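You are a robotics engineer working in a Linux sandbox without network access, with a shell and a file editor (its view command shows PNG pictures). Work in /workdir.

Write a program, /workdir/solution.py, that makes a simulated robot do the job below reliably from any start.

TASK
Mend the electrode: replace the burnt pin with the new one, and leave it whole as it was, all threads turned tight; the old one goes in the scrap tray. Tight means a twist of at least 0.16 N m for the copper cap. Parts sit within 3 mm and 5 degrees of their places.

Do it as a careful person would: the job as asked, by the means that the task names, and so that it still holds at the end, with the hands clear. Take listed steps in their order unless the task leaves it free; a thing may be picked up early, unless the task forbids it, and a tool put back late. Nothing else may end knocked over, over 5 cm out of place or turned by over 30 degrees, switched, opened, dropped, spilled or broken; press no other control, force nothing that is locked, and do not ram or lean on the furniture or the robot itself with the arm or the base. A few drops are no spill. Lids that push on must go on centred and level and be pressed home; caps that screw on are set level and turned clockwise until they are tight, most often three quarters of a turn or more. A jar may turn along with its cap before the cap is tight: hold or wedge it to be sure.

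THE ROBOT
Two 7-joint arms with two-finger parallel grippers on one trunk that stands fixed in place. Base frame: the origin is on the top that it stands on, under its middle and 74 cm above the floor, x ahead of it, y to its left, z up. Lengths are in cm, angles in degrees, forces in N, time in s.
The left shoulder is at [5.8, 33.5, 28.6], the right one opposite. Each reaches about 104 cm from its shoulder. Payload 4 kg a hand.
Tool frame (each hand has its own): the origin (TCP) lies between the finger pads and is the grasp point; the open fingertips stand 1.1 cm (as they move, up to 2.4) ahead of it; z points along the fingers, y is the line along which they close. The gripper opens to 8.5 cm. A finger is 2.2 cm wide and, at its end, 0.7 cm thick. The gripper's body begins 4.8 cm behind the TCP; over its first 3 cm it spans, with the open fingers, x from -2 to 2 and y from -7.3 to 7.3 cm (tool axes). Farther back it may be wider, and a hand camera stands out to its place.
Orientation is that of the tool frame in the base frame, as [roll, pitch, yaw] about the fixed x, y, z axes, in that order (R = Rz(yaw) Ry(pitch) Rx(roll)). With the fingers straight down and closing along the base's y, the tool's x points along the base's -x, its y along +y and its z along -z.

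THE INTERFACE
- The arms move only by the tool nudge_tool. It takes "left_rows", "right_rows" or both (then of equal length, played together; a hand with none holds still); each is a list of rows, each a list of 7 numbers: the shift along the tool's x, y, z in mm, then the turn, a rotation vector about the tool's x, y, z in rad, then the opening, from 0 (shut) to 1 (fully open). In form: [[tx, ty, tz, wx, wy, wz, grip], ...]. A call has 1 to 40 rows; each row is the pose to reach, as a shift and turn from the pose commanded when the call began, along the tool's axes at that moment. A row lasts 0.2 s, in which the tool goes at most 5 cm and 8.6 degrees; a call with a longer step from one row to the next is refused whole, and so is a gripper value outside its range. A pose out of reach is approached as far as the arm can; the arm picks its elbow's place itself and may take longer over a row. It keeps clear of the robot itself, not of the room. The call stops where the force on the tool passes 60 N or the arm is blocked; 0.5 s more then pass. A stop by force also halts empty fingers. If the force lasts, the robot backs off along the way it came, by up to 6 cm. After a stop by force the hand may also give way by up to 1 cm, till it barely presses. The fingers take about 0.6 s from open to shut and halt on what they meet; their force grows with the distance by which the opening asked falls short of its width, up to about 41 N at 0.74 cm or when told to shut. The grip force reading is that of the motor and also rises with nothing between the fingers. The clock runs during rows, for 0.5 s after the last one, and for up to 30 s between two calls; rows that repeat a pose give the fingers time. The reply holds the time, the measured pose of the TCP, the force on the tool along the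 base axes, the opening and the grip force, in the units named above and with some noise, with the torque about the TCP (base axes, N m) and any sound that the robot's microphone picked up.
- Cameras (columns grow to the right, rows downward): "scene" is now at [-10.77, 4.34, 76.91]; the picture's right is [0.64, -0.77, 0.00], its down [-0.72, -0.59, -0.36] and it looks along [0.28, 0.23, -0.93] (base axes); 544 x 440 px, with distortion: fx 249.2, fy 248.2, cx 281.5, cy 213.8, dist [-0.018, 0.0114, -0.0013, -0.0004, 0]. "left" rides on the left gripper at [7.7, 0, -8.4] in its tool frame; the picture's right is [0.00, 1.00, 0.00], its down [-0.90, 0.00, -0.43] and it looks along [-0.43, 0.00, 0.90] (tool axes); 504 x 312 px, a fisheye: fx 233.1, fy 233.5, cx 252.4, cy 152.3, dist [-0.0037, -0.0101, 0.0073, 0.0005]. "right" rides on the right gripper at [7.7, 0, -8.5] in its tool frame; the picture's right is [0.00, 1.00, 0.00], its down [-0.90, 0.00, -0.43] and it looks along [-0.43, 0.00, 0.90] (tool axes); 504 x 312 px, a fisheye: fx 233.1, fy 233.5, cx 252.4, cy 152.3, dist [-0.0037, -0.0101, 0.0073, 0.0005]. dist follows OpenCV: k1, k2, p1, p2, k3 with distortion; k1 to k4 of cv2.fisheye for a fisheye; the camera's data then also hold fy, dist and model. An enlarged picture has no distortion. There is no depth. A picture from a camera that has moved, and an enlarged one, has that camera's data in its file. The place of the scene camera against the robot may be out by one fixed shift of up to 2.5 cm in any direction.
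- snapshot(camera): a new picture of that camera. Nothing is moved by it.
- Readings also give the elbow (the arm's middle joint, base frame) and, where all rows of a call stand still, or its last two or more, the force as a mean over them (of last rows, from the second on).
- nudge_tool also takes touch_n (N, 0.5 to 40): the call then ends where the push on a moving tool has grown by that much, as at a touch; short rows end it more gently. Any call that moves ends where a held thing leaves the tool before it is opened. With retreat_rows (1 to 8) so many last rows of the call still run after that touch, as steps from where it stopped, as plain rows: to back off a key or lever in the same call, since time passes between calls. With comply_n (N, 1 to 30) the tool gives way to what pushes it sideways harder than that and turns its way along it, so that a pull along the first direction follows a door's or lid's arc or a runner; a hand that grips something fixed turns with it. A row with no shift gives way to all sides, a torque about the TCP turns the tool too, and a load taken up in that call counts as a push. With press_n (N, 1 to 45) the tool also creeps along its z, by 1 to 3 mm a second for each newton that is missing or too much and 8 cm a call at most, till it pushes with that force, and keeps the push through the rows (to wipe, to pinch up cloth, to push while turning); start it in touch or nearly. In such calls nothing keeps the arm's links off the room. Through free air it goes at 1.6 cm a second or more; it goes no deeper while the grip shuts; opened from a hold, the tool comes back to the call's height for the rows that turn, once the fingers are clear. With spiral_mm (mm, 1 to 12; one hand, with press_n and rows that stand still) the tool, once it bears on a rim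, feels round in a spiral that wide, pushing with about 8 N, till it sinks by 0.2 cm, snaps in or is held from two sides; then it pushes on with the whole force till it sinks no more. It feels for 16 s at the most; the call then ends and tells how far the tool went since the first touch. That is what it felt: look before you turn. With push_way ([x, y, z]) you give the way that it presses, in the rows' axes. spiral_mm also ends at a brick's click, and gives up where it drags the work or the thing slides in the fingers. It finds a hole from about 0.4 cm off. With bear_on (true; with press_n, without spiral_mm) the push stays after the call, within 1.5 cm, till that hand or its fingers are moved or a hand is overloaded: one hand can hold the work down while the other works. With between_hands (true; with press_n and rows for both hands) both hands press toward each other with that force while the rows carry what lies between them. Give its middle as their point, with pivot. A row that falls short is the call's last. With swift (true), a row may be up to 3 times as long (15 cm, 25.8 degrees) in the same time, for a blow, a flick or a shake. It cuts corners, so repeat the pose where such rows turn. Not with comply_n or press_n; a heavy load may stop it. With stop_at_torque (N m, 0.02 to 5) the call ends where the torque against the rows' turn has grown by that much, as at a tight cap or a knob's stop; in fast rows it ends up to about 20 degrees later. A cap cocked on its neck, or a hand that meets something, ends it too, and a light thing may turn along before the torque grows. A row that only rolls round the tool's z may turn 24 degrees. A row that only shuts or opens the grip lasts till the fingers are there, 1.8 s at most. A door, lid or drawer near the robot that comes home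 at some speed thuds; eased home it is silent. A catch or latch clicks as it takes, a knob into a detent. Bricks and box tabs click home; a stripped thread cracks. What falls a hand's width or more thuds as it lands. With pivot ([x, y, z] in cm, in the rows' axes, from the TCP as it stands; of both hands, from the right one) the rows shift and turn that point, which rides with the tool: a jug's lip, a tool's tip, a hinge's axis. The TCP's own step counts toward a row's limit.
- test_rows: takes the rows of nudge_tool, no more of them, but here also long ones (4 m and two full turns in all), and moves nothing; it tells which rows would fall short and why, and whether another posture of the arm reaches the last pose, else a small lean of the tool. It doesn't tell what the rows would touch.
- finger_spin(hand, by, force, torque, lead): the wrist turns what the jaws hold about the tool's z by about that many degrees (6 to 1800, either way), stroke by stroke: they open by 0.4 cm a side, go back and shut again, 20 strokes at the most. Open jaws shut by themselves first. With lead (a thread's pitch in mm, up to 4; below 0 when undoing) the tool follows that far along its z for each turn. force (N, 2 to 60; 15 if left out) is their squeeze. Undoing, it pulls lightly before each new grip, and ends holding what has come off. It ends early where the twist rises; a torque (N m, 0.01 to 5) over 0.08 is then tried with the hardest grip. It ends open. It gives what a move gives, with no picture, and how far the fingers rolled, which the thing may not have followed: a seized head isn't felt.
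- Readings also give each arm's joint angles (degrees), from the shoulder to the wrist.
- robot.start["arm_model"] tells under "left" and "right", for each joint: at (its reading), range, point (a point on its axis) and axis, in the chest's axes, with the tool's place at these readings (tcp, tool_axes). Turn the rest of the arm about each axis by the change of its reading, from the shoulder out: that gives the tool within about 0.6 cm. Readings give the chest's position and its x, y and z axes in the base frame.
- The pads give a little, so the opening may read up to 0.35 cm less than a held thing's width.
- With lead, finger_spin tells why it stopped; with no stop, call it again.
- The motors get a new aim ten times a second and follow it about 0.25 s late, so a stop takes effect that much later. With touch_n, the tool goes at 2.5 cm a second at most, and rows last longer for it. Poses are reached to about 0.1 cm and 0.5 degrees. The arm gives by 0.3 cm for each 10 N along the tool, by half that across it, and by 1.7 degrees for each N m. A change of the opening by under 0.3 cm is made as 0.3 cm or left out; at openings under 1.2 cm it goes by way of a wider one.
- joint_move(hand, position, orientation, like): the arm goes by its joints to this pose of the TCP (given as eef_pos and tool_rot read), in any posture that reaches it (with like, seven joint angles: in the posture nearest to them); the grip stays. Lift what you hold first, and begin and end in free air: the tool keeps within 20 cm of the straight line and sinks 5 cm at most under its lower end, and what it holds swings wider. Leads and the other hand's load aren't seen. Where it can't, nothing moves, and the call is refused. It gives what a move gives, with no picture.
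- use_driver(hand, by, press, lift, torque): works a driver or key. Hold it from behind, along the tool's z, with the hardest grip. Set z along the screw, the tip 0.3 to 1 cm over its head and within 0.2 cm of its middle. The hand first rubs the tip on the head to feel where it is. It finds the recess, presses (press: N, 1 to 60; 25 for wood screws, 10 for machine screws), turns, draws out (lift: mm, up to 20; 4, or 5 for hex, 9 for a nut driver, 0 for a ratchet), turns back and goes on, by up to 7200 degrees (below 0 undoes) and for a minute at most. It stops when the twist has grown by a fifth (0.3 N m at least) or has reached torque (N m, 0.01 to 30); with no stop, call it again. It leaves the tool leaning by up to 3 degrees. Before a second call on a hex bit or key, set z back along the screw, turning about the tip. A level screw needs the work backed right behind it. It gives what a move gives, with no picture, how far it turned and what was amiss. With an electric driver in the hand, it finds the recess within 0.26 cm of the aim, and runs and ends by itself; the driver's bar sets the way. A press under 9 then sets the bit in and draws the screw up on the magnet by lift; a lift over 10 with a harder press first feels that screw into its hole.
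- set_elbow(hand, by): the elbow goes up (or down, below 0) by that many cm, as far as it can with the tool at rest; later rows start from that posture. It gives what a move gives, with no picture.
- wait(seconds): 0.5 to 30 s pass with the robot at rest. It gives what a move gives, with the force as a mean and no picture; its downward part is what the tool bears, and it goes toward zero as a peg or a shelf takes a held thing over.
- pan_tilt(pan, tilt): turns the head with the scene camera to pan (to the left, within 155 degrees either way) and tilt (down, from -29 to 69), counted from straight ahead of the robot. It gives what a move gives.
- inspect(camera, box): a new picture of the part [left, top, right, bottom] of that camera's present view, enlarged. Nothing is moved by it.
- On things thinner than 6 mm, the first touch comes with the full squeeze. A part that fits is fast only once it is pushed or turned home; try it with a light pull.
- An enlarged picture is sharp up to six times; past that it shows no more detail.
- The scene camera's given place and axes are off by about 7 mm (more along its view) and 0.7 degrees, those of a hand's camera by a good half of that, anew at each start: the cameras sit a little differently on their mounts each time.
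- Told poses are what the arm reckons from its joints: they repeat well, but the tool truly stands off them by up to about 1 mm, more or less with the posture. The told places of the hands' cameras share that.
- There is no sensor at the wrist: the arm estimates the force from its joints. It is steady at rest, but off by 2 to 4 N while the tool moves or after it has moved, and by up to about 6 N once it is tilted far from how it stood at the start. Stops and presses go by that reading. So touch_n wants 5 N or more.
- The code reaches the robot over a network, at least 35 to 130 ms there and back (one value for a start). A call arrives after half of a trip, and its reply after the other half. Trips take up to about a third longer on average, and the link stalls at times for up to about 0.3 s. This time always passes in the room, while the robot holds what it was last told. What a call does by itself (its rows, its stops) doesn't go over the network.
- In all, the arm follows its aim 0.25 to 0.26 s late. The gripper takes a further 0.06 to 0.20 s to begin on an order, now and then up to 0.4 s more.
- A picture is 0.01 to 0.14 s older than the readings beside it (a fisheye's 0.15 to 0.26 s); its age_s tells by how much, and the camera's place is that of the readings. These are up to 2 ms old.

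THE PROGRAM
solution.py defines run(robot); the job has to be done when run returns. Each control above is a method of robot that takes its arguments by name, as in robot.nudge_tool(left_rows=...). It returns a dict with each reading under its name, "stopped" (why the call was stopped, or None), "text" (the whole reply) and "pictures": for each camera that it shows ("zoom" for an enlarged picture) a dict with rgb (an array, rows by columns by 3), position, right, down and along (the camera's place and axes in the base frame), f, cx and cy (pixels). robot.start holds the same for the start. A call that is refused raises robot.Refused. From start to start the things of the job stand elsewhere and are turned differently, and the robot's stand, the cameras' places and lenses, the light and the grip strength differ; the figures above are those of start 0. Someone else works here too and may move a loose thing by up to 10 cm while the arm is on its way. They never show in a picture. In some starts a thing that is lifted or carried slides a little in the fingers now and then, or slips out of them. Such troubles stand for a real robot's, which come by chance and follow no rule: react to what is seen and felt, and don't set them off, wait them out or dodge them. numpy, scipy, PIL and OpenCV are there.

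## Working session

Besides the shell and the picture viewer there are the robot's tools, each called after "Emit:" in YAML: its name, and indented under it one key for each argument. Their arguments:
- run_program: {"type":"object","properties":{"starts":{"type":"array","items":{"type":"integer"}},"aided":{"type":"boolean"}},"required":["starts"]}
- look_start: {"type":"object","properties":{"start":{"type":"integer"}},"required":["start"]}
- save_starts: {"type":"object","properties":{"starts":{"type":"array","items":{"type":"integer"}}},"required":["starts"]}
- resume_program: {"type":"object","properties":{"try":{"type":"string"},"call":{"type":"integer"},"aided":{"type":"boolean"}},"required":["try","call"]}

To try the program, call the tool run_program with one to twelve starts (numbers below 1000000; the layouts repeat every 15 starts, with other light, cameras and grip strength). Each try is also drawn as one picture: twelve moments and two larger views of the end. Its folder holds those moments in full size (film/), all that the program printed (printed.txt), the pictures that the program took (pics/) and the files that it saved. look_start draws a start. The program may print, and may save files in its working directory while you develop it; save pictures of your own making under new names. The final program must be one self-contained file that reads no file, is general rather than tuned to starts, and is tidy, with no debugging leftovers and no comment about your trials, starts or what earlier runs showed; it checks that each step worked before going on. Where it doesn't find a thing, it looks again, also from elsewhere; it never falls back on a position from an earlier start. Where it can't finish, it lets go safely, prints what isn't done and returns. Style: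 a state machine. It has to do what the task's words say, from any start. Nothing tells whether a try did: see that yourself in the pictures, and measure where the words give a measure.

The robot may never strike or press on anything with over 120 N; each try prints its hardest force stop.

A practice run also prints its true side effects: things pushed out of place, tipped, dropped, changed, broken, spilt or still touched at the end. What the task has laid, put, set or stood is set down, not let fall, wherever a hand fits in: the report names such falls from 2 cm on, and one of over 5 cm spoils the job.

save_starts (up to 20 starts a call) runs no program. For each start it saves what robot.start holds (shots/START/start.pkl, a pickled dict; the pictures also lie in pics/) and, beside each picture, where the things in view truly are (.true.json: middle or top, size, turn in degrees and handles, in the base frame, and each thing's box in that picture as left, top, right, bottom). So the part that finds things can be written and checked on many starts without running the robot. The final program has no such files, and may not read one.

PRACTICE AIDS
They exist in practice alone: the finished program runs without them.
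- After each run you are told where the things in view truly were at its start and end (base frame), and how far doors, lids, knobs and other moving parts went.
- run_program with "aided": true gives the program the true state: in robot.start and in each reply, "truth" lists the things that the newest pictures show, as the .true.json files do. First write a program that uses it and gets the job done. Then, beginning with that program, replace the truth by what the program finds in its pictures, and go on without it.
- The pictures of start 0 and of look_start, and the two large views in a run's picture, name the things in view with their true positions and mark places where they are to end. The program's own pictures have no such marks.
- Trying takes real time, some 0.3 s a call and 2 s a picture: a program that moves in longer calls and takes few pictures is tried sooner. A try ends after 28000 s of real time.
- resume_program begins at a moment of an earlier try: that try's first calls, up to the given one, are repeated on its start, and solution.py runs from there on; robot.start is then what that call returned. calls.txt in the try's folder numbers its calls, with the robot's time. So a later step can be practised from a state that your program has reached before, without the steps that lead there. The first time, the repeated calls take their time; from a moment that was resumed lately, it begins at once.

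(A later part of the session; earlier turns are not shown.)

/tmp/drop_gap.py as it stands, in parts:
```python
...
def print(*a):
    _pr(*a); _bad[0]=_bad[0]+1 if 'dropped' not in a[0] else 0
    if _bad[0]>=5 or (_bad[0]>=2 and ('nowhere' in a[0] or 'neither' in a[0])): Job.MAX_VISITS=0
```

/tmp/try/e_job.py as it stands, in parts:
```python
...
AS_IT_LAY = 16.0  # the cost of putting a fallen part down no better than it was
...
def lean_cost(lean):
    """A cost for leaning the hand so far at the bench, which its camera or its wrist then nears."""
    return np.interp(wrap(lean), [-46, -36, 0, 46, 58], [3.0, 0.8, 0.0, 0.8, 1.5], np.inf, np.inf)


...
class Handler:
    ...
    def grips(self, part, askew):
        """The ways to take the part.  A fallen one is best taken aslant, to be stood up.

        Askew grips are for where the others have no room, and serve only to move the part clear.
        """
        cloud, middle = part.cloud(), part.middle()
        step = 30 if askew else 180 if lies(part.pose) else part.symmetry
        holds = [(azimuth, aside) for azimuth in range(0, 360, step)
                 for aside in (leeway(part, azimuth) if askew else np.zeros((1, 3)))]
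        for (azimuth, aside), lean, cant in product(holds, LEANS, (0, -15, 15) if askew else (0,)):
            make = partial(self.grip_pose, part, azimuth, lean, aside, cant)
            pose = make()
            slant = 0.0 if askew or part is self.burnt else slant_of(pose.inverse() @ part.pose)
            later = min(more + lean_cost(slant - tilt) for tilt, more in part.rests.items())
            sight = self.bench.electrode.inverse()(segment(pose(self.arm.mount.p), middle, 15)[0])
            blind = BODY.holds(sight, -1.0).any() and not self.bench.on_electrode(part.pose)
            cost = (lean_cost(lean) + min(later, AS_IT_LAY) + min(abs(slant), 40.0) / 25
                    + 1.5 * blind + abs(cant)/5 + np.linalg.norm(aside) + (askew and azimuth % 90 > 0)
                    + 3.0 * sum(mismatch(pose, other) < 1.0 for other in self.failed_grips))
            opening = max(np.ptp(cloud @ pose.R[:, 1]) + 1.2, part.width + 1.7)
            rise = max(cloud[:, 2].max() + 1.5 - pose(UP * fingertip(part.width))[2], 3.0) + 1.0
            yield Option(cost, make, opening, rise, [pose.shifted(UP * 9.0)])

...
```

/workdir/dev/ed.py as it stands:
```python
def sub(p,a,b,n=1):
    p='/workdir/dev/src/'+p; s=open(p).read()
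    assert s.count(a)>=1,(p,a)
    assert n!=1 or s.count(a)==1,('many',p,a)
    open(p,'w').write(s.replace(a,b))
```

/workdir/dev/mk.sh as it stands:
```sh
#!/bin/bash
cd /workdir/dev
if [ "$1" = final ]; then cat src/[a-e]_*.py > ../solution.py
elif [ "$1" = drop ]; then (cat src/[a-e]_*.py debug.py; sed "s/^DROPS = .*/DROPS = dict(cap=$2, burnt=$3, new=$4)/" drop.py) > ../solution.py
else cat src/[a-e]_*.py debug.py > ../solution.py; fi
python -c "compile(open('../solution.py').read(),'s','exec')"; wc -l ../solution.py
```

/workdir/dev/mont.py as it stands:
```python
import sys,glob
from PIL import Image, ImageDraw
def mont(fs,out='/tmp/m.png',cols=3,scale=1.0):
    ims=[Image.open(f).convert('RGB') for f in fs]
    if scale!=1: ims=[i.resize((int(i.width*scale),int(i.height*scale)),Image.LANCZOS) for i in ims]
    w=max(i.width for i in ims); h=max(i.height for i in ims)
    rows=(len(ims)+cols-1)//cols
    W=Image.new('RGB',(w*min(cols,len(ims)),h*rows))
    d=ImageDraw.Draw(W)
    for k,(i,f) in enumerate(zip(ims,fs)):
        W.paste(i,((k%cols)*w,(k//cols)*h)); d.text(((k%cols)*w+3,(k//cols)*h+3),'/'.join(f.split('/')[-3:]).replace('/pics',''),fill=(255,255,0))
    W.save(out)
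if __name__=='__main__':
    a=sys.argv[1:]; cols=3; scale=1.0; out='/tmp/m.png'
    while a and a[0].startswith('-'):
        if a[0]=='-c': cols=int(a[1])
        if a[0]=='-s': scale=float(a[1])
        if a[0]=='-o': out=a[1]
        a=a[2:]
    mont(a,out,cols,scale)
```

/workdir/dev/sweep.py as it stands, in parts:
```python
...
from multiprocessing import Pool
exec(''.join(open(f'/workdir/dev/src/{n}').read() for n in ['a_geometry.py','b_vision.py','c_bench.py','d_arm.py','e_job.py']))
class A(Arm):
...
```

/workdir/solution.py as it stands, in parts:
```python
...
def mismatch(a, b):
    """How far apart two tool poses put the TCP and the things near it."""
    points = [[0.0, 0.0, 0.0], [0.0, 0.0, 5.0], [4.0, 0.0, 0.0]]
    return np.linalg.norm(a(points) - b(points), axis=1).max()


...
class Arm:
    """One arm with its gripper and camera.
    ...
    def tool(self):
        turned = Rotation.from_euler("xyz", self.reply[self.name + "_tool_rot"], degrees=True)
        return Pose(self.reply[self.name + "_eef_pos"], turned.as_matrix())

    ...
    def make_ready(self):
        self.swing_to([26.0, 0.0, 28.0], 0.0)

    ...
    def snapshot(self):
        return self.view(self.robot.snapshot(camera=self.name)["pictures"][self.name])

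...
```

Emit:
run_program:
  starts: [1,3,11,12]
  aided: true

```text
start 1: the program ran to its end; ended at 429 s after 251 calls; force stops 0; side effects: none; picture: runs/049_start1/film.png
truly, at the start (base frame, cm): pin middle [18.5, 1.3, 2.8], turned -58.0 degrees; copper cap middle [14.5, 8.0, 8.5], turned 90.0 degrees; burnt pin middle [14.5, 8.0, 9.1], turned 90.0 degrees; scrap top [15.5, -8.0, 0.4], turned 90.0 degrees; scrap tray middle [15.5, -8.0, 1.4], turned 90.0 degrees; pin stand middle [16.5, 23.0, 0.8], turned 90.0 degrees
truly, at the end (base frame, cm): pin middle [22.1, 1.3, 0.7], turned -94.0 degrees; copper cap middle [14.5, 8.0, 8.9], turned -30.0 degrees; burnt pin middle [14.5, 8.0, 9.1], turned 90.0 degrees; scrap top [15.4, -8.6, 0.4], turned 91.0 degrees; pin stand middle [16.5, 23.0, 0.8], turned 90.0 degrees; scrap tray middle [15.4, -8.6, 1.4], turned 91.0 degrees; electrode leaflet middle [-21.8, 4.2, 13.3], turned 99.0 degrees
Done: the new pin is in, the cap is tight and the burnt pin

start 3: the program ran to its end; ended at 623 s after 348 calls; force stops 0; side effects: none; picture: runs/049_start3/film.png
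truly, at the start (base frame, cm): pin middle [23.6, 20.3, 2.8], turned 145.0 degrees; copper cap middle [14.5, 8.0, 8.5], turned 90.0 degrees; burnt pin middle [14.5, 8.0, 9.1], turned 90.0 degrees; scrap top [15.5, -8.0, 0.4], turned 90.0 degrees; scrap tray middle [15.5, -8.0, 1.4], turned 90.0 degrees; pin stand middle [16.5, 23.0, 0.8], turned 90.0 degrees
truly, at the end (base frame, cm): pin middle [23.6, 20.3, 2.8], turned 145.0 degrees; copper cap middle [14.5, 8.0, 8.9], turned 90.0 degrees; burnt pin middle [14.5, 8.0, 9.1], turned 90.0 degrees; pin stand middle [16.5, 23.0, 0.8], turned 90.0 degrees; scrap tray middle [15.4, -9.5, 1.4], turned 93.0 degrees; electrode leaflet middle [-18.9, 8.5, 13.3], turned 97.0 degrees
Done: the new pin is in, the cap is tight and the burnt pin

start 11: the program ran to its end; ended at 566 s after 356 calls; force stops 0; side effects: none; picture: runs/049_start11/film.png
truly, at the start (base frame, cm): pin middle [19.5, 14.0, 2.8], turned 67.0 degrees; copper cap middle [14.5, 8.0, 8.5], turned 90.0 degrees; burnt pin middle [14.5, 8.0, 9.1], turned 90.0 degrees; scrap top [15.5, -8.0, 0.4], turned 90.0 degrees
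truly, at the end (base frame, cm): pin middle [19.5, 14.0, 2.8], turned 67.0 degrees; copper cap middle [14.5, 8.0, 8.9], turned 30.0 degrees; burnt pin middle [14.5, 8.0, 9.1], turned 90.0 degrees; scrap top [15.4, -8.7, 0.4], turned 92.0 degrees; pin stand middle [16.5, 23.0, 0.8], turned 90.0 degrees; scrap tray middle [15.4, -8.7, 1.4], turned 92.0 degrees; electrode leaflet middle [-18.7, 20.7, 13.3], turned 88.0 degrees
Done: the new pin is in, the cap is tight and the burnt pin

start 12: the program ran to its end; ended at 366 s after 240 calls; force stops 0; side effects: none; picture: runs/049_start12/film.png
truly, at the start (base frame, cm): pin middle [23.1, 13.6, 2.8], turned 136.0 degrees; copper cap middle [14.5, 18.0, 8.5], turned 90.0 degrees; burnt pin middle [14.5, 18.0, 9.1], turned 90.0 degrees; scrap top [15.5, 2.0, 0.4], turned 90.0 degrees; scrap tray middle [15.5, 2.0, 1.4], turned 90.0 degrees
truly, at the end (base frame, cm): pin middle [23.1, 13.6, 2.8], turned 136.0 degrees; copper cap middle [14.5, 18.0, 8.9], turned -150.0 degrees; burnt pin middle [14.5, 18.0, 9.1], turned 90.0 degrees; scrap top [15.6, 0.0, 0.4], turned 89.0 degrees; pin stand middle [16.5, 33.0, 0.8], turned 90.0 degrees; scrap tray middle [15.6, 0.0, 1.4], turned 89.0 degrees; electrode leaflet middle [-12.5, 27.0, 13.3], turned 90.0 degrees
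truly, parts that move: sample box lid flap turns from 90 (shut) to 0 (open) degrees: 0 at the start, 0 to 0 on the way, 0 at the end
Done: the new pin is in, the cap is tight and the burnt pin
```

```bash
cd /workdir/dev; cp bak/final_v6.py ../solution.py; for d in ../runs/049_*; do echo == $d; grep -E "^(PRINT|REFUSED|Trace|[A-Za-z]*Error)" $d/log.txt | grep -v ": dropped" | sed 's/PRINT //; s/copper cap/cap/' | cut -c1-110; done
```

```text
== ../runs/049_start1
DROP cap [12.27 0.79 6.70] az 10 lean -4
  truth cap [11.4, 0.3, 3.7] 23
  pick makeshift True lean 30 right w 2.64
DROP cap [13.68 1.89 7.74] az 176 lean -9
  truth cap [17.2, -0.2, 1.8] 0
  pick makeshift True lean 15 right w 2.43
DROP cap [16.06 0.00 8.09] az 143 lean 1
  truth cap [15.9, 0.1, 1.8] 0
  pick makeshift True lean 15 right w 2.53
Done: the new pin is in, the cap is tight and the burnt pin lies in the scrap tray.
== ../runs/049_start11
DROP cap [14.12 0.00 7.36] az 76 lean -10
  truth cap [11.3, 5.1, 3.7] 90
  pick makeshift True lean -0 right w 3.43
  pick makeshift False lean -15 right w 3.43
DROP cap [12.90 1.58 7.98] az 131 lean 42
  truth cap [13.6, 0.2, 1.5] 90
  pick makeshift True lean 16 right w 3.60
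  pick makeshift False lean 45 right w 3.46
DROP cap [14.56 -0.38 7.16] az 8 lean -25
  truth cap [13.4, 0.0, 1.8] 0
  pick makeshift True lean 16 right w 0.00
take_cap: the fingers missed the cap
  pick makeshift True lean 31 right w 0.00
take_cap: the fingers missed the cap
  pick makeshift True lean 45 right w 2.44
Done: the new pin is in, the cap is tight and the burnt pin lies in the scrap tray.
== ../runs/049_start12
DROP cap [17.29 8.53 7.84] az 180 lean 49
  truth cap [16.4, 9.8, 1.8] 0
  pick makeshift True lean 15 right w 2.44
DROP cap [14.75 8.70 7.61] az 8 lean 2
  truth cap [15.5, 9.2, 1.8] 0
  pick makeshift True lean 15 right w 4.76
take_cap: the cap is no longer where it was
  pick makeshift False lean 15 right w 4.76
take_cap: the hand met something on its way down to the cap
  pick makeshift False lean 30 right w 3.00
DROP cap [12.26 10.98 8.00] az 115 lean 19
  truth cap [12.0, 9.8, 1.8] 0
  pick makeshift True lean 0 right w 3.44
Done: the new pin is in, the cap is tight and the burnt pin lies in the scrap tray.
== ../runs/049_start3
DROP cap [14.69 -0.87 8.58] az 110 lean -23
  truth cap [15.6, 0.5, 3.0] 58
  pick makeshift True lean -0 right w 4.75
take_cap: the cap is no longer where it was
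  pick makeshift True lean 0 right w 3.04
  pick makeshift False lean -15 right w 3.43
DROP cap [14.84 -1.09 8.20] az 60 lean -20
  truth cap [13.0, -0.1, 2.4] 59
  pick makeshift True lean 31 right w 0.00
take_cap: the cap slipped out of the fingers
  pick makeshift True lean 31 right w 3.07
  pick makeshift False lean 45 right w 3.43
DROP cap [13.93 0.21 8.22] az 80 lean -8
  truth cap [14.0, 0.2, 1.8] 0
  pick makeshift True lean 15 right w 2.44
Done: the new pin is in, the cap is tight and the burnt pin lies in the scrap tray.
```

```bash
cd /workdir/dev; python3 - <<'E'
from ed import sub
sub('e_job.py','''            cost = (lean_cost(lean) + min(later, AS_IT_LAY) + min(abs(slant), 40.0) / 25
                    + np.linalg.norm(aside) + abs(cant) / 5 + (askew and azimuth % 90 > 0)
                    + 1.5 * blind
                    + 3.0 * sum(mismatch(pose, other) < 1.0 for other in self.failed_grips))
''','''            failures = sum(mismatch(pose, other) < 1.0 for other in self.failed_grips)
            cost = (lean_cost(lean) + min(later, AS_IT_LAY) + min(abs(slant), 40.0) / 25
                    + np.linalg.norm(aside) + abs(cant) / 5 + (askew and azimuth % 90 > 0)
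                    + 1.5 * blind + 3.0 * failures)
''')
E
(cat src/[a-e]_*.py; cat <<'E'
def run(robot):
    s=dict(robot.start); s['pictures']={k:robot.snapshot(camera=k)['pictures'][k] for k in('left','right')}
    class R:
        start=s
        def __getattr__(self,n): return getattr(robot,n)
    a=Arm(R(),'right'); a.opening=0.0
    print(a.joints); a.make_ready(); print(a.joints,a.tool.p,a.width)
E
) > ../solution.py
```

```text
(no output)
```

Emit:
resume_program:
  try: "044_start2"
  call: 150

```text
start 2: the program ran to its end; ended at 231 s after 14 calls; force stops 0; side effects: le pin old is still touched; picture: runs/050_start2/film.png
truly, at the start (base frame, cm): pin middle [19.6, 3.3, 2.8], turned -126.0 degrees; copper cap middle [14.5, 8.0, 8.5], turned 90.0 degrees; burnt pin middle [14.5, 8.0, 9.1], turned 90.0 degrees; scrap top [15.5, -8.0, 0.4], turned 90.0 degrees; scrap tray middle [15.5, -8.0, 1.4], turned 90.0 degrees; pin stand middle [16.5, 23.0, 0.8], turned 90.0 degrees
truly, at the end (base frame, cm): pin middle [19.6, 3.3, 2.8], turned -126.0 degrees; copper cap middle [8.5, 19.6, 1.8], turned -170.0 degrees; burnt pin middle [25.1, 0.0, 25.4], turned -141.0 degrees; scrap top [15.5, -8.0, 0.4], turned 90.0 degrees; scrap tray middle [15.5, -8.0, 1.4], turned 90.0 degrees; pin stand middle [16.5, 23.0, 0.8], turned 90.0 degrees
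[ 105.6    5.3   40.3  129.1  175.3  -46.9 -162.3]
[ 57.8  12.4  -1.   97.5   0.1  70.1 -58.6] [25.93  0.   28.04] 0.92
```

```bash
cd /workdir/dev; bash mk.sh drop 1 1 1
```

```text
1853 ../solution.py
```

Emit:
run_program:
  starts: [2,4,5,8,10]
  aided: true

```text
start 2: the program ran to its end; ended at 373 s after 223 calls; force stops 0; side effects: none; picture: runs/051_start2/film.png
truly, at the start (base frame, cm): pin middle [19.6, 3.3, 2.8], turned -126.0 degrees; copper cap middle [14.5, 8.0, 8.5], turned 90.0 degrees; burnt pin middle [14.5, 8.0, 9.1], turned 90.0 degrees; scrap top [15.5, -8.0, 0.4], turned 90.0 degrees; scrap tray middle [15.5, -8.0, 1.4], turned 90.0 degrees; pin stand middle [16.5, 23.0, 0.8], turned 90.0 degrees
truly, at the end (base frame, cm): pin middle [19.6, 3.3, 2.8], turned -126.0 degrees; copper cap middle [8.5, 19.5, 1.8], turned -170.0 degrees; burnt pin middle [13.4, 5.8, 2.9], turned 69.0 degrees; scrap top [15.5, -8.0, 0.4], turned 90.0 degrees; pin stand middle [16.5, 23.0, 0.8], turned 90.0 degrees; scrap tray middle [15.5, -8.0, 1.4], turned 90.0 degrees; electrode leaflet middle [-22.1, 11.3, 13.3], turned 84.0 degrees
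Not finished: the burnt pin is not in the scrap tray; the ne

start 4: the program ran to its end; ended at 572 s after 373 calls; force stops 0; side effects: none; picture: runs/051_start4/film.png
truly, at the start (base frame, cm): pin middle [22.0, 20.7, 2.8], turned -50.0 degrees; copper cap middle [14.5, 18.0, 8.5], turned 90.0 degrees; burnt pin middle [14.5, 18.0, 9.1], turned 90.0 degrees; scrap top [15.5, 2.0, 0.4], turned 90.0 degrees; scrap tray middle [15.5, 2.0, 1.4], turned 90.0 degrees; pin stand middle [16.5, 33.0, 0.8], turned 90.0 degrees
truly, at the end (base frame, cm): pin middle [14.5, 18.0, 9.1], turned -30.0 degrees; copper cap middle [14.5, 18.0, 8.5], turned 30.0 degrees; burnt pin middle [16.1, 3.2, 1.1], turned -32.0 degrees; scrap top [15.5, 2.0, 0.4], turned 90.0 degrees; scrap tray middle [15.5, 2.0, 1.4], turned 90.0 degrees; pin stand middle [16.5, 33.0, 0.8], turned 90.0 degrees; electrode leaflet middle [-15.8, 26.8, 13.3], turned 85.0 degrees
truly, parts that move: sample box lid flap turns from 90 (shut) to 0 (open) degrees: 0 at the start, 0 to 0 on the way, 0 at the end
Done: the new pin is in, the cap is tight and the burnt pin

start 5: the program ran to its end; ended at 595 s after 394 calls; force stops 0; side effects: none; picture: runs/051_start5/film.png
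truly, at the start (base frame, cm): pin middle [14.4, 17.8, 2.8], turned -66.0 degrees; copper cap middle [19.5, 23.0, 8.5], turned 90.0 degrees; burnt pin middle [19.5, 23.0, 9.1], turned 90.0 degrees; scrap top [20.5, 7.0, 0.4], turned 90.0 degrees; pin stand middle [21.5, 38.0, 0.8], turned 90.0 degrees; scrap tray middle [20.5, 7.0, 1.4], turned 90.0 degrees
truly, at the end (base frame, cm): pin middle [19.5, 23.0, 9.1], turned 108.0 degrees; copper cap middle [19.5, 23.0, 8.5], turned -30.0 degrees; burnt pin middle [20.6, 6.9, 1.1], turned 110.0 degrees; scrap top [20.5, 7.0, 0.4], turned 90.0 degrees; scrap tray middle [20.5, 7.0, 1.4], turned 90.0 degrees; pin stand middle [21.5, 38.1, 0.8], turned 90.0 degrees
truly, parts that move: sample box lid flap turns from 90 (shut) to 0 (open) degrees: 0 at the start, 0 to 0 on the way, 0 at the end
Done: the new pin is in, the cap is tight and the burnt pin

start 8: the program ran to its end; ended at 555 s after 384 calls; force stops 0; side effects: none; picture: runs/051_start8/film.png
truly, at the start (base frame, cm): pin middle [9.3, 17.4, 2.8], turned 62.0 degrees; copper cap middle [14.5, 18.0, 8.5], turned 90.0 degrees; burnt pin middle [14.5, 18.0, 9.1], turned 90.0 degrees; scrap top [15.5, 2.0, 0.4], turned 90.0 degrees; scrap tray middle [15.5, 2.0, 1.4], turned 90.0 degrees
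truly, at the end (base frame, cm): pin middle [14.5, 18.0, 9.1], turned 77.0 degrees; copper cap middle [14.5, 18.0, 8.5], turned 30.0 degrees; burnt pin middle [15.6, 2.2, 1.1], turned 178.0 degrees; scrap top [15.5, 1.9, 0.4], turned 90.0 degrees; scrap tray middle [15.5, 1.9, 1.4], turned 90.0 degrees; pin stand middle [16.5, 33.0, 0.8], turned 90.0 degrees; electrode leaflet middle [-15.7, 28.9, 13.3], turned 100.0 degrees
truly, parts that move: sample box lid flap turns from 90 (shut) to 0 (open) degrees: 0 at the start, 0 to 0 on the way, 0 at the end
Done: the new pin is in, the cap is tight and the burnt pin

start 10: the program ran to its end; ended at 652 s after 462 calls; force stops 0; side effects: none; picture: runs/051_start10/film.png
truly, at the start (base frame, cm): pin middle [24.2, 19.8, 2.8], turned -9.0 degrees; copper cap middle [19.5, 23.0, 8.5], turned 90.0 degrees; burnt pin middle [19.5, 23.0, 9.1], turned 90.0 degrees; scrap top [20.5, 7.0, 0.4], turned 90.0 degrees; scrap tray middle [20.5, 7.0, 1.4], turned 90.0 degrees; pin stand middle [21.5, 38.0, 0.8], turned 90.0 degrees
truly, at the end (base frame, cm): pin middle [19.5, 23.0, 9.1], turned 100.0 degrees; copper cap middle [19.5, 23.0, 8.5], turned 30.0 degrees; burnt pin middle [20.5, 7.2, 1.1], turned 111.0 degrees; scrap top [20.5, 7.0, 0.4], turned 90.0 degrees; scrap tray middle [20.5, 7.0, 1.4], turned 90.0 degrees; pin stand middle [21.5, 38.0, 0.8], turned 90.0 degrees; electrode leaflet middle [-12.2, 28.2, 13.3], turned 84.0 degrees
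truly, parts that move: sample box lid flap turns from 90 (shut) to 0 (open) degrees: 0 at the start, 0 to 0 on the way, 0 at the end
Done: the new pin is in, the cap is tight and the burnt pin
```

```bash
cd /workdir/dev; cp bak/final_v6.py ../solution.py; for d in ../runs/051_*; do echo == $d; grep -E "^(PRINT|REFUSED|Trace|[A-Za-z]*Error)" $d/log.txt | grep -v ": dropped" | sed 's/PRINT //; s/copper cap/cap/' | cut -c1-90; done
```

```text
== ../runs/051_start10
DROP burnt pin [16.41 25.46 8.56] az 121 lean 52
  truth burnt pin [10.3, 18.8, 0.7] 90
  pick makeshift True lean 30 right w 5.60
DROP new pin [23.63 14.55 8.72] az 88 lean 18
  truth pin [23.7, 16.1, 2.8] 0
DROP cap [17.32 12.82 8.49] az -4 lean -29
  truth cap [13.2, 12.1, 1.5] 90
  pick makeshift False lean 45 right w 3.44
take_cap: the cap slipped out of the fingers
Done: the new pin is in, the cap is tight and the burnt pin lies in the scrap tray.
== ../runs/051_start2
DROP burnt pin [12.41 3.78 9.20] az 196 lean 3
  truth burnt pin [12.5, 4.4, 2.9] 90
  pick makeshift True lean 15 right w 0.00
take_burnt: the burnt pin slipped out of the fingers
take_burnt: the fingers missed the burnt pin
take_burnt: the fingers missed the burnt pin
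take_burnt: the fingers missed the burnt pin
take_burnt: the fingers missed the burnt pin
Not finished: the burnt pin is not in the scrap tray; the new pin is not in the electrode;
== ../runs/051_start4
DROP burnt pin [19.18 7.87 10.76] az 20 lean 0
  truth burnt pin [19.3, 7.1, 3.2] 0
DROP new pin [19.74 12.44 9.77] az 21 lean 2
  truth pin [19.9, 12.5, 2.8] 0
DROP cap [13.90 25.92 7.31] az 182 lean 40
  truth cap [11.7, 25.8, 1.8] 0
  pick makeshift True lean 45 right w 2.48
  pick makeshift False lean 15 right w 0.97
Done: the new pin is in, the cap is tight and the burnt pin lies in the scrap tray.
== ../runs/051_start5
DROP burnt pin [22.52 22.52 10.03] az 39 lean 16
  truth burnt pin [26.9, 23.3, 0.7] 90
DROP new pin [16.86 12.63 8.47] az 129 lean -26
  truth pin [18.0, 11.2, 3.2] 0
DROP cap [22.20 29.72 8.14] az 87 lean 35
  truth cap [25.4, 30.3, 1.5] 90
  pick makeshift True lean 15 right w 3.48
  pick makeshift False lean 45 right w 3.44
take_cap: the cap is no longer where it was
Done: the new pin is in, the cap is tight and the burnt pin lies in the scrap tray.
== ../runs/051_start8
DROP burnt pin [15.66 5.92 8.73] az 99 lean -4
  truth burnt pin [15.7, 5.4, 3.2] 0
DROP new pin [14.22 20.35 8.64] az 132 lean 33
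  truth pin [12.8, 21.0, 3.9] 65
  pick makeshift True lean 15 right w 1.44
  pick makeshift False lean 45 right w 0.96
  pick makeshift False lean -15 right w 0.96
DROP cap [15.80 9.53 8.10] az 49 lean 3
  truth cap [16.2, 10.1, 1.8] 0
  pick makeshift True lean 15 right w 2.43
Done: the new pin is in, the cap is tight and the burnt pin lies in the scrap tray.
```

```bash
cd /workdir/runs/051_start2; awk '/DROP burnt/{f=1} f' log.txt | grep -E "^(FIT|PRINT)|nudge" | grep -v "^      off" | grep -E -B2 "^PRINT (take|  pick)|^FIT.*(identify.* q0.[5-9]|recheck)" | grep -v "^--" | sed -E 's/ J\[[^]]*\]//; s/ Tz[-0-9.]+//' | cut -c1-125 | tail -42; ls fit_*.jpg | tail -3
```

```text
FIT 22 identify PIN q0.37 [10.71 -7.54 3.13] tilt 103.4 yaw -89  ERR [-4.52 -11.96 -0.42] tilt 90 burnt pin 2.7s
FIT 23 identify PIN q0.23 [10.97 5.95 2.20] tilt 0.0 yaw 0  ERR [-1.53 1.55 2.10] tilt 90 burnt pin 0.2s
FIT 24 identify PIN q0.84 [10.09 5.95 2.89] tilt 89.7 yaw 56  ERR [-0.08 -0.00 0.01] tilt 90 burnt pin 1.6s
  137 t217 nudge r[11.47 4.33 8.95] az-153.8 ln14.7 F[-0 -0 0] w2.68 gf0 
  138 t219 nudge r[11.48 4.32 8.95] az-153.8 ln15.0 F[-0 -1 0] w6.40 gf0 
FIT 25 recheck PIN q0.82 [10.13 5.92 2.88] tilt 89.6 yaw 56  ERR [-0.04 -0.03 -0.00] tilt 90 burnt pin 0.2s
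  140 t220 nudge r[11.51 4.31 7.92] az-153.8 ln15.1 F[-1 -1 1] w6.40 gf0 
  141 t224 nudge r[11.54 4.33 4.91] az-153.8 ln15.1 F[-0 -0 0] w6.40 gf0 touch_n 
FIT 26 recheck PIN q0.75 [10.13 5.96 2.87] tilt 89.6 yaw 56  ERR [-0.04 0.01 -0.01] tilt 90 burnt pin 0.2s
  145 t229 nudge r[11.41 4.16 6.10] az-153.5 ln15.2 F[-1 -2 -35] w1.40 gf37 
  146 t230 nudge r[11.61 4.56 7.92] az-154.1 ln14.6 F[-0 -1 -0] w0.00 gf30 >> stopped in row 3 (right hand): the held thing l
PRINT   pick makeshift True lean 15 right w 0.00
PRINT take_burnt: the burnt pin slipped out of the fingers
FIT 28 see_on_electrode PIN q0.46 [14.01 8.29 7.13] tilt 17.5 yaw -62  ERR [-0.22 2.31 6.90] tilt 90 burnt pin 1.5s
FIT 29 identify PIN q0.23 [11.09 6.48 2.20] tilt 0.0 yaw 0  ERR [-2.31 0.68 2.10] tilt 90 burnt pin 0.2s
FIT 30 identify PIN q0.80 [10.77 6.79 2.90] tilt 90.1 yaw 69  ERR [-0.01 0.01 -0.01] tilt 90 burnt pin 1.6s
  170 t300 nudge r[15.08 6.28 15.22] az40.5 ln0.0 F[0 -0 1] w3.67 gf0 touch_n 
  171 t302 nudge r[15.10 6.32 15.30] az40.2 ln0.2 F[-0 -0 1] w0.00 gf30 
PRINT take_burnt: the fingers missed the burnt pin
  189 t326 nudge r[12.84 8.80 15.46] az114.8 ln0.2 F[-0 1 0] w3.60 gf0 touch_n 
  190 t327 nudge r[12.84 8.80 15.46] az114.8 ln0.2 F[0 1 0] w0.00 gf30 
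PRINT take_burnt: the fingers missed the burnt pin
  203 t344 nudge r[14.42 9.17 15.87] az115.5 ln-0.2 F[-0 0 0] w2.68 gf0 touch_n 
  204 t345 nudge r[14.42 9.17 15.87] az115.5 ln-0.2 F[-0 0 0] w0.00 gf30 
PRINT take_burnt: the fingers missed the burnt pin
  218 t364 nudge r[14.36 9.12 15.93] az84.9 ln0.0 F[-0 -0 -0] w2.68 gf0 touch_n 
  219 t365 nudge r[14.36 9.12 15.93] az84.9 ln0.0 F[-0 -0 -0] w0.00 gf31 
PRINT take_burnt: the fingers missed the burnt pin
fit_051.jpg
fit_052.jpg
fit_053.jpg
```

```bash
cd /workdir/runs; grep -h -A1 -E "^FIT.*see_on_electrode PIN q0.[5-9]" 051_start2/log.txt | grep -v "^--" | cut -c1-100; echo; for f in 0[345]*/log.txt; do grep -A1 -E "^FIT.*see_on_electrode PIN q0.[5-9]" $f | grep -v "^--" | paste - - | awk -v f=$f '{for(i=1;i<=NF;i++) if($i=="tilt"){t=$(i+1);break}; if(t>5) print f,$0}' | sed -E 's/see_on_electrode PIN//; s/\/log.txt//' | cut -c1-170; done | grep -v 051_start2; cd 051_start2; n=$(grep -E "^FIT.*see_on_electrode PIN q0.[5-9]" log.txt | awk '{print $2}' | head -4); python3 ../../dev/mont.py -c 4 -s 0.65 $(for k in $n; do printf "fit_%03d.jpg " $k; done)
```

```text
FIT 10 see_on_electrode PIN q0.84 [14.45 8.02 6.28] tilt 0.1 yaw -0  ERR [-0.04 0.02 -0.02] tilt 0 b
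   colour burnt pin True light 0.08
FIT 45 see_on_electrode PIN q0.52 [15.03 7.30 10.18] tilt 21.2 yaw 0  ERR [1.67 0.49 9.89] tilt 90 b
   colour burnt pin True light 0.33
FIT 47 see_on_electrode PIN q0.54 [15.41 7.98 9.61] tilt 28.4 yaw 104  ERR [3.32 2.42 9.17] tilt 90 
   colour burnt pin False light 0.46
FIT 49 see_on_electrode PIN q0.53 [13.87 8.51 10.37] tilt 21.9 yaw -105  ERR [-0.53 3.02 10.07] tilt
   colour burnt pin True light 0.19
FIT 51 see_on_electrode PIN q0.59 [14.67 8.60 10.68] tilt 12.4 yaw -165  ERR [1.02 3.35 10.52] tilt 
   colour burnt pin True light 0.27
FIT 53 see_on_electrode PIN q0.58 [14.17 8.61 10.68] tilt 10.9 yaw 165  ERR [0.93 3.32 10.53] tilt 9
   colour burnt pin True light 0.29

036_start0 FIT 26  q0.52 [19.51 23.06 8.22] tilt 35.5 yaw 164  ERR [8.00 -5.99 9.80] tilt 90 pin 1.5s	   colour new pin False light 0.46
036_start13 FIT 17  q0.50 [14.20 -1.73 9.61] tilt 13.2 yaw -75  ERR [-3.52 -3.20 7.34] tilt 0 pin 1.4s	  157 inspect
036_start13 FIT 30  q0.56 [14.82 -2.28 8.12] tilt 31.9 yaw -15  ERR [-0.29 2.70 5.50] tilt 0 pin 1.4s	   colour new pin False light 0.26
036_start4 FIT 41  q0.50 [13.92 18.32 9.00] tilt 29.3 yaw -106  ERR [3.73 -3.52 8.64] tilt 0 pin 1.4s	   colour new pin False light 0.19
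036_start4 FIT 46  q0.55 [13.98 17.65 8.94] tilt 30.2 yaw -89  ERR [3.68 -4.74 8.56] tilt 0 pin 1.6s	   colour new pin False light 0.20
044_start7 FIT 13  q0.64 [15.21 17.59 9.52] tilt 27.7 yaw 89  ERR [-5.79 -7.27 9.20] tilt 0 pin 1.6s	   colour burnt pin False light 0.52
```

View /tmp/m.png

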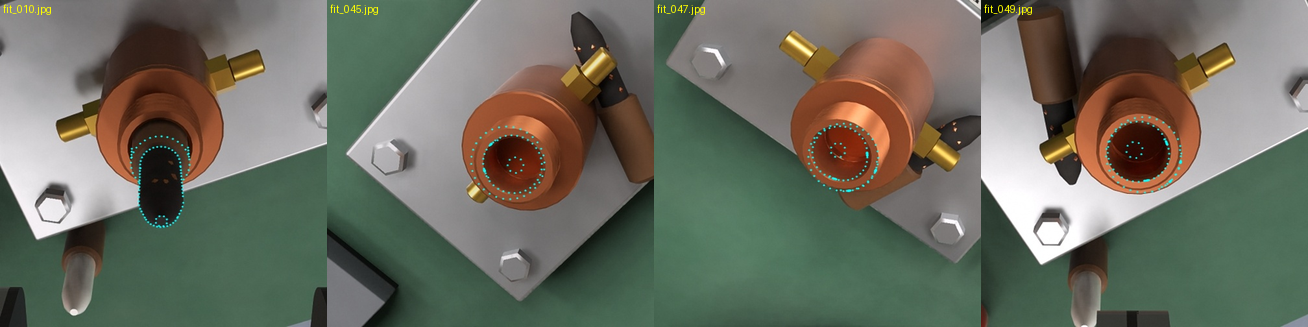

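```bash
cd /workdir/dev && ls src bak && grep -n "perches" -r src && wc -l src/*.py && sed -n 1,200p src/c_bench.py
```

```text
bak:
final_v6.py
v1
v2
v3
v4
v5
v6

src:
a_geometry.py
b_vision.py
c_bench.py
d_arm.py
e_job.py
src/c_bench.py:89:    def perches(self):
src/e_job.py:227:        for turns, shifts, blur in part.perches():
  239 src/a_geometry.py
  195 src/b_vision.py
  297 src/c_bench.py
  237 src/d_arm.py
  759 src/e_job.py
 1727 total


# ---------------------------------------------------------------------------------------- bench

PLATE, PLATE_TOP = np.array([4.0, 6.0]), 2.2
TRAY, TRAY_FLOOR, TRAY_TOP = np.array([5.0, 6.5]), 0.4, 2.8
NECK_TOP, PIN_SEAT, PIN_TOP, STAND_TOP = 7.97, 6.3, 11.9, 1.6
CAP_SEAT, THREAD_START, PITCH = 6.7, 7.15, 0.15
GOOD_FIT = 0.5
ARM_BASES = {"left": np.array([5.8, 33.5, 0.0]), "right": np.array([5.8, -33.5, 0.0])}


class Block:
    """An upright obstacle: a rectangle of these half sides, grown by a radius, up to a height."""

    def __init__(self, pose, half, radius, top):
        self.local, self.half, self.radius, self.top = pose.inverse(), np.array(half), radius, top

    def beside(self, points):
        over = np.abs(self.local(points)[..., :2]) - self.half
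        return apart(over[..., 0], over[..., 1]) - self.radius

    def distance(self, points):
        return apart(self.beside(points), points[..., 2] - self.top)


def apart(one, other):
    """The signed distance from a thing, given how far beyond two square faces of it a point is."""
    return (np.hypot(np.maximum(one, 0), np.maximum(other, 0))
            + np.minimum(np.maximum(one, other), 0))


ROBOT_BLOCKS = [*(Block(Pose(base), (0, 0), 4.9, 36.0) for base in ARM_BASES.values()),
                Block(Pose(), (0, 0), 4.9, 7.0), Block(Pose(), (7.5, 3.0), 0.0, 12.0),
                Block(Pose([-2.0, 0.0, 0.0]), (0, 0), 3.0, 80.0),
                Block(Pose([-54.0, 0.0, 0.0]), (50, 99), 0.0, 30.0)]


class Part:
    """A loose part and what is known of its place.

    Each kind gives: width, between the jaws; heart and area, the middle (from its foot) and the
    size of its copper colour; hold_upright and hold_lying, how far from its foot the fingertips
    take it; seat, its foot's height in the electrode; symmetry, the turn after which it repeats;
    rests, the tilts at which it can be let go, with a cost for the work that is then left.
    """

    def __init__(self, name):
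        self.name, self.pose, self.lost_at = name, None, None

    def cloud(self):
        return self.pose(self.shape.cloud)

    def middle(self):
        return self.pose(UP * self.shape.length / 2)

    def block(self):
        pose = Pose(self.middle(), turn(UP * bearing(self.pose.axis)))
        reach = np.abs(pose.inverse()(self.cloud())[:, :2]).max(0)
        return Block(pose, reach - reach.min(), reach.min(), self.cloud()[:, 2].max())

    def spread(self, pose):
        """How far such a resting pose may be off."""
        spin = 3.0 if self.shape.hexagon else 0.0
        if pose.p[2] > PIN_SEAT - 0.5 and pose.tilt < 10:
            return [0.2, 0.2, 0.4, 2.0, 2.0, spin]
        if not 1 < pose.tilt < 179:
            return [0.5, 0.5, 0.0, 0.0, 0.0, spin]
        if abs(pose.tilt - 90) < 2:
            return [0.5, 0.5, 0.05, 2.0, 2.0, 5.0]
        return [0.5, 0.5, 0.3, 8.0, 8.0, 8.0]

    def spins(self):
        return [turn(UP * yaw) for yaw in range(0, 60 if self.shape.hexagon else 1, 5)]

    def stances(self):
        """The ways it can rest: standing, lying, propped up, or wedged above what is under it.

        Each comes as the turns to try, how far it is raised, and the coarseness of the search.
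        """
        yield self.spins(), 0.0, 2.5
        yield [turn(UP * yaw) @ turn([90.0, 0.0, 0.0]) for yaw in range(0, 360, 4)], 0.0, 2.5
        if self.shape.hexagon:
            yield [spin @ turn([180.0, 0.0, 0.0]) for spin in self.spins()], 0.0, 2.5
        for raised, spin in product((0.0, 0.7, 1.4), self.spins()[::6]):
            yield [turn(UP * yaw) @ turn([tilt, 0.0, 0.0]) @ spin for tilt in range(15, 180, 15)
                   if tilt != 90 for yaw in range(0, 360, 12)], raised, 5.0

    def perches(self):
        """The ways it can sit on the electrode (level, cocked), as turns, shifts and coarseness."""
        across = span(0.18, 0.06)
        yield self.spins(), lattice(across, across, np.arange(-0.12, 2.2, 0.06)), 2.0
        cocked = [turn(UP * yaw) @ turn([tilt, 0.0, 0.0]) @ spin for spin in self.spins()[::6]
                  for tilt in range(12, 50, 9) for yaw in range(0, 360, 15)]
        yield cocked, lattice(span(0.6, 0.2), span(0.6, 0.2), np.arange(0.8, 4.0, 0.2)), 5.0

    def resting(self, R, view, ray, top):
        """Its pose when so turned on a top of that height, with its copper along the view's ray."""
        heart = R @ (UP * self.heart)
        return Pose(view.along(ray, top + heart[2] - (self.shape.cloud @ R[2]).min()) - heart, R)


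class Cap(Part):
    shape, width, heart, area, seat, symmetry = CAP, 3.0, 1.75, 12.0, CAP_SEAT, 60
    hold_upright, hold_lying = 0.6, 1.9
    rests = {0: 0.0, 20: 1.5, -20: 1.5, 90: 8.0, -90: 8.0, 120: 8.5, -120: 8.5}

    def looks_right(self, view, pose):
        return view.read(view.copper, pose(circle(1.3, 2.0, 24))).mean() > 0.5

    def in_fingers(self, view, start):
        """Its pose between the jaws, where it may have slid down or else have turned."""
        axes = turn(UP * azimuth_of(view.tool))
        shifts = lattice(span(0.3, 0.05), [0.0], np.arange(-2.6, 0.4, 0.04)) @ axes.T
        pose, share = fit([view], CAP, [start], shifts, [0.2, 0.02, 0.5, 0.3, 0.4, 0.5], axes)
        if share < GOOD_FIT:
            turns = [turn(axes[:, 1] * by) @ start.rolled(spin).R
                     for spin in (0, 15, 30, 45) for by in range(-24, 25, 4)]
            starts = [Pose(start(UP * self.heart) - R @ (UP * self.heart), R) for R in turns]
            shifts = lattice(span(0.6, 0.08), [0.0], np.arange(-2.0, 0.4, 0.08)) @ axes.T
            loose, better = fit([view], CAP, starts, shifts, [0.2, 0.02, 0.5, 2.0, 2.0, 2.0], axes)
            if better > share + 0.15:
                pose, share = loose, better
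        return pose if share > GOOD_FIT - 0.15 else start


class Pin(Part):
    shape, width, heart, area, seat, symmetry = PIN, 0.95, 1.35, 2.0, PIN_SEAT, 20
    hold_upright, hold_lying = 2.9, 3.8
    rests = {0: 0.0, 90: 8.0, -90: 8.0}

    def __init__(self, name, white):
        super().__init__(name)
        self.white = white

    def looks_right(self, view, pose):
        """Whether the shaft is white, as a new pin's is, or black, as a burnt one's."""
        shaft = pose(np.vstack([circle(0.2, z, 6) for z in (4.4, 4.7, 5.0)]))
        white = np.median(view.read(view.light, shaft)) > 0.4
        coloured = view.read(view.green | view.red | view.copper, shaft).mean() > 0.5
        return white == self.white and not (white and coloured)

    def in_fingers(self, view, start):
        """Its pose between upright jaws, from how far the collar's upper end has slid down."""
        heights, drops = np.r_[1.3:2.4:0.1, 2.8:3.9:0.1], np.arange(-2.4, 0.6, 0.04)
        front = unit(start.inverse()(view.camera.p) * [1, 1, 0])
        line = start(UP * heights[:, None] + front * np.interp(heights, PIN.z, PIN.radius)[:, None])
        copper = view.read(view.copper, line + UP * drops[:, None, None])
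        scores = copper[:, heights < 2.6].mean(1) - copper[:, heights > 2.6].mean(1)
        drop = drops[scores > scores.max() - 0.05].mean()
        clear = scores.max() > 0.7 and abs(lean_of(view.tool)) < 20
        return start.shifted(UP * drop) if clear and drop < -0.35 else start


class Bench:
    """What stands on the bench, and where its bare green top has been seen."""

    STEP = 0.5
    CELLS = lattice(np.arange(-10, 50, STEP), np.arange(-55, 55, STEP), [0.0]).reshape(120, 220, 3)

    def __init__(self, parts):
        self.parts = parts
        self.electrode = self.tray = None
        self.bare = np.zeros(self.CELLS.shape[:2], bool)
        self.clearance = np.zeros(self.bare.shape, np.float32)

    def depth(self, cells):
        """How far each of the marked cells lies inside their region."""
        return self.STEP * cv2.distanceTransform(cells.astype(np.uint8), cv2.DIST_L2, 5)

    def observe(self, view):
        self.bare |= view.read(view.green, self.CELLS) > 0.9
        known = self.bare.copy()
        for pose, half in ((self.electrode, PLATE), (self.tray, TRAY)):
            if pose:
                known |= Block(pose, half, 1.5, 0.0).beside(self.CELLS) < 0
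        self.clearance = self.depth(known)

    def mark_taken(self, point):
        self.bare &= np.linalg.norm((self.CELLS - point)[..., :2], axis=2) > 2.5

    def blocks(self, but=None):
        blocks = [part.block() for part in self.parts if part.pose and part is not but]
        if self.electrode:
            blocks += [Block(self.electrode, PLATE, 0.0, PLATE_TOP),
                       Block(self.electrode, (0.0, 2.7), 0.6, 5.0),
                       Block(self.electrode, (0.0, 0.0), 1.7, CAP_SEAT),
                       Block(self.electrode, (0.0, 0.0), 1.1, NECK_TOP)]
            blocks += [Block(self.electrode @ Pose(bolt), (0.0, 0.0), 0.55, 2.7)
                       for bolt in lattice([-2.75, 2.75], [-4.75, 4.75], [0.0])]
        if self.tray:
            for way in (*np.eye(3)[:2], *-np.eye(3)[:2]):
                wall = self.tray @ Pose(way * np.append(TRAY - 0.2, 0.0))
                blocks.append(Block(wall, (TRAY - 0.2) * (way[:2] == 0), 0.2, TRAY_TOP))
        return blocks

    def room(self, points):
        """How far the points are from any place where something unknown may stand."""
        cells = (points[:, 1::-1] - self.CELLS[0, 0, 1::-1]) / self.STEP
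        return sample(self.clearance, cells) - 0.2
```

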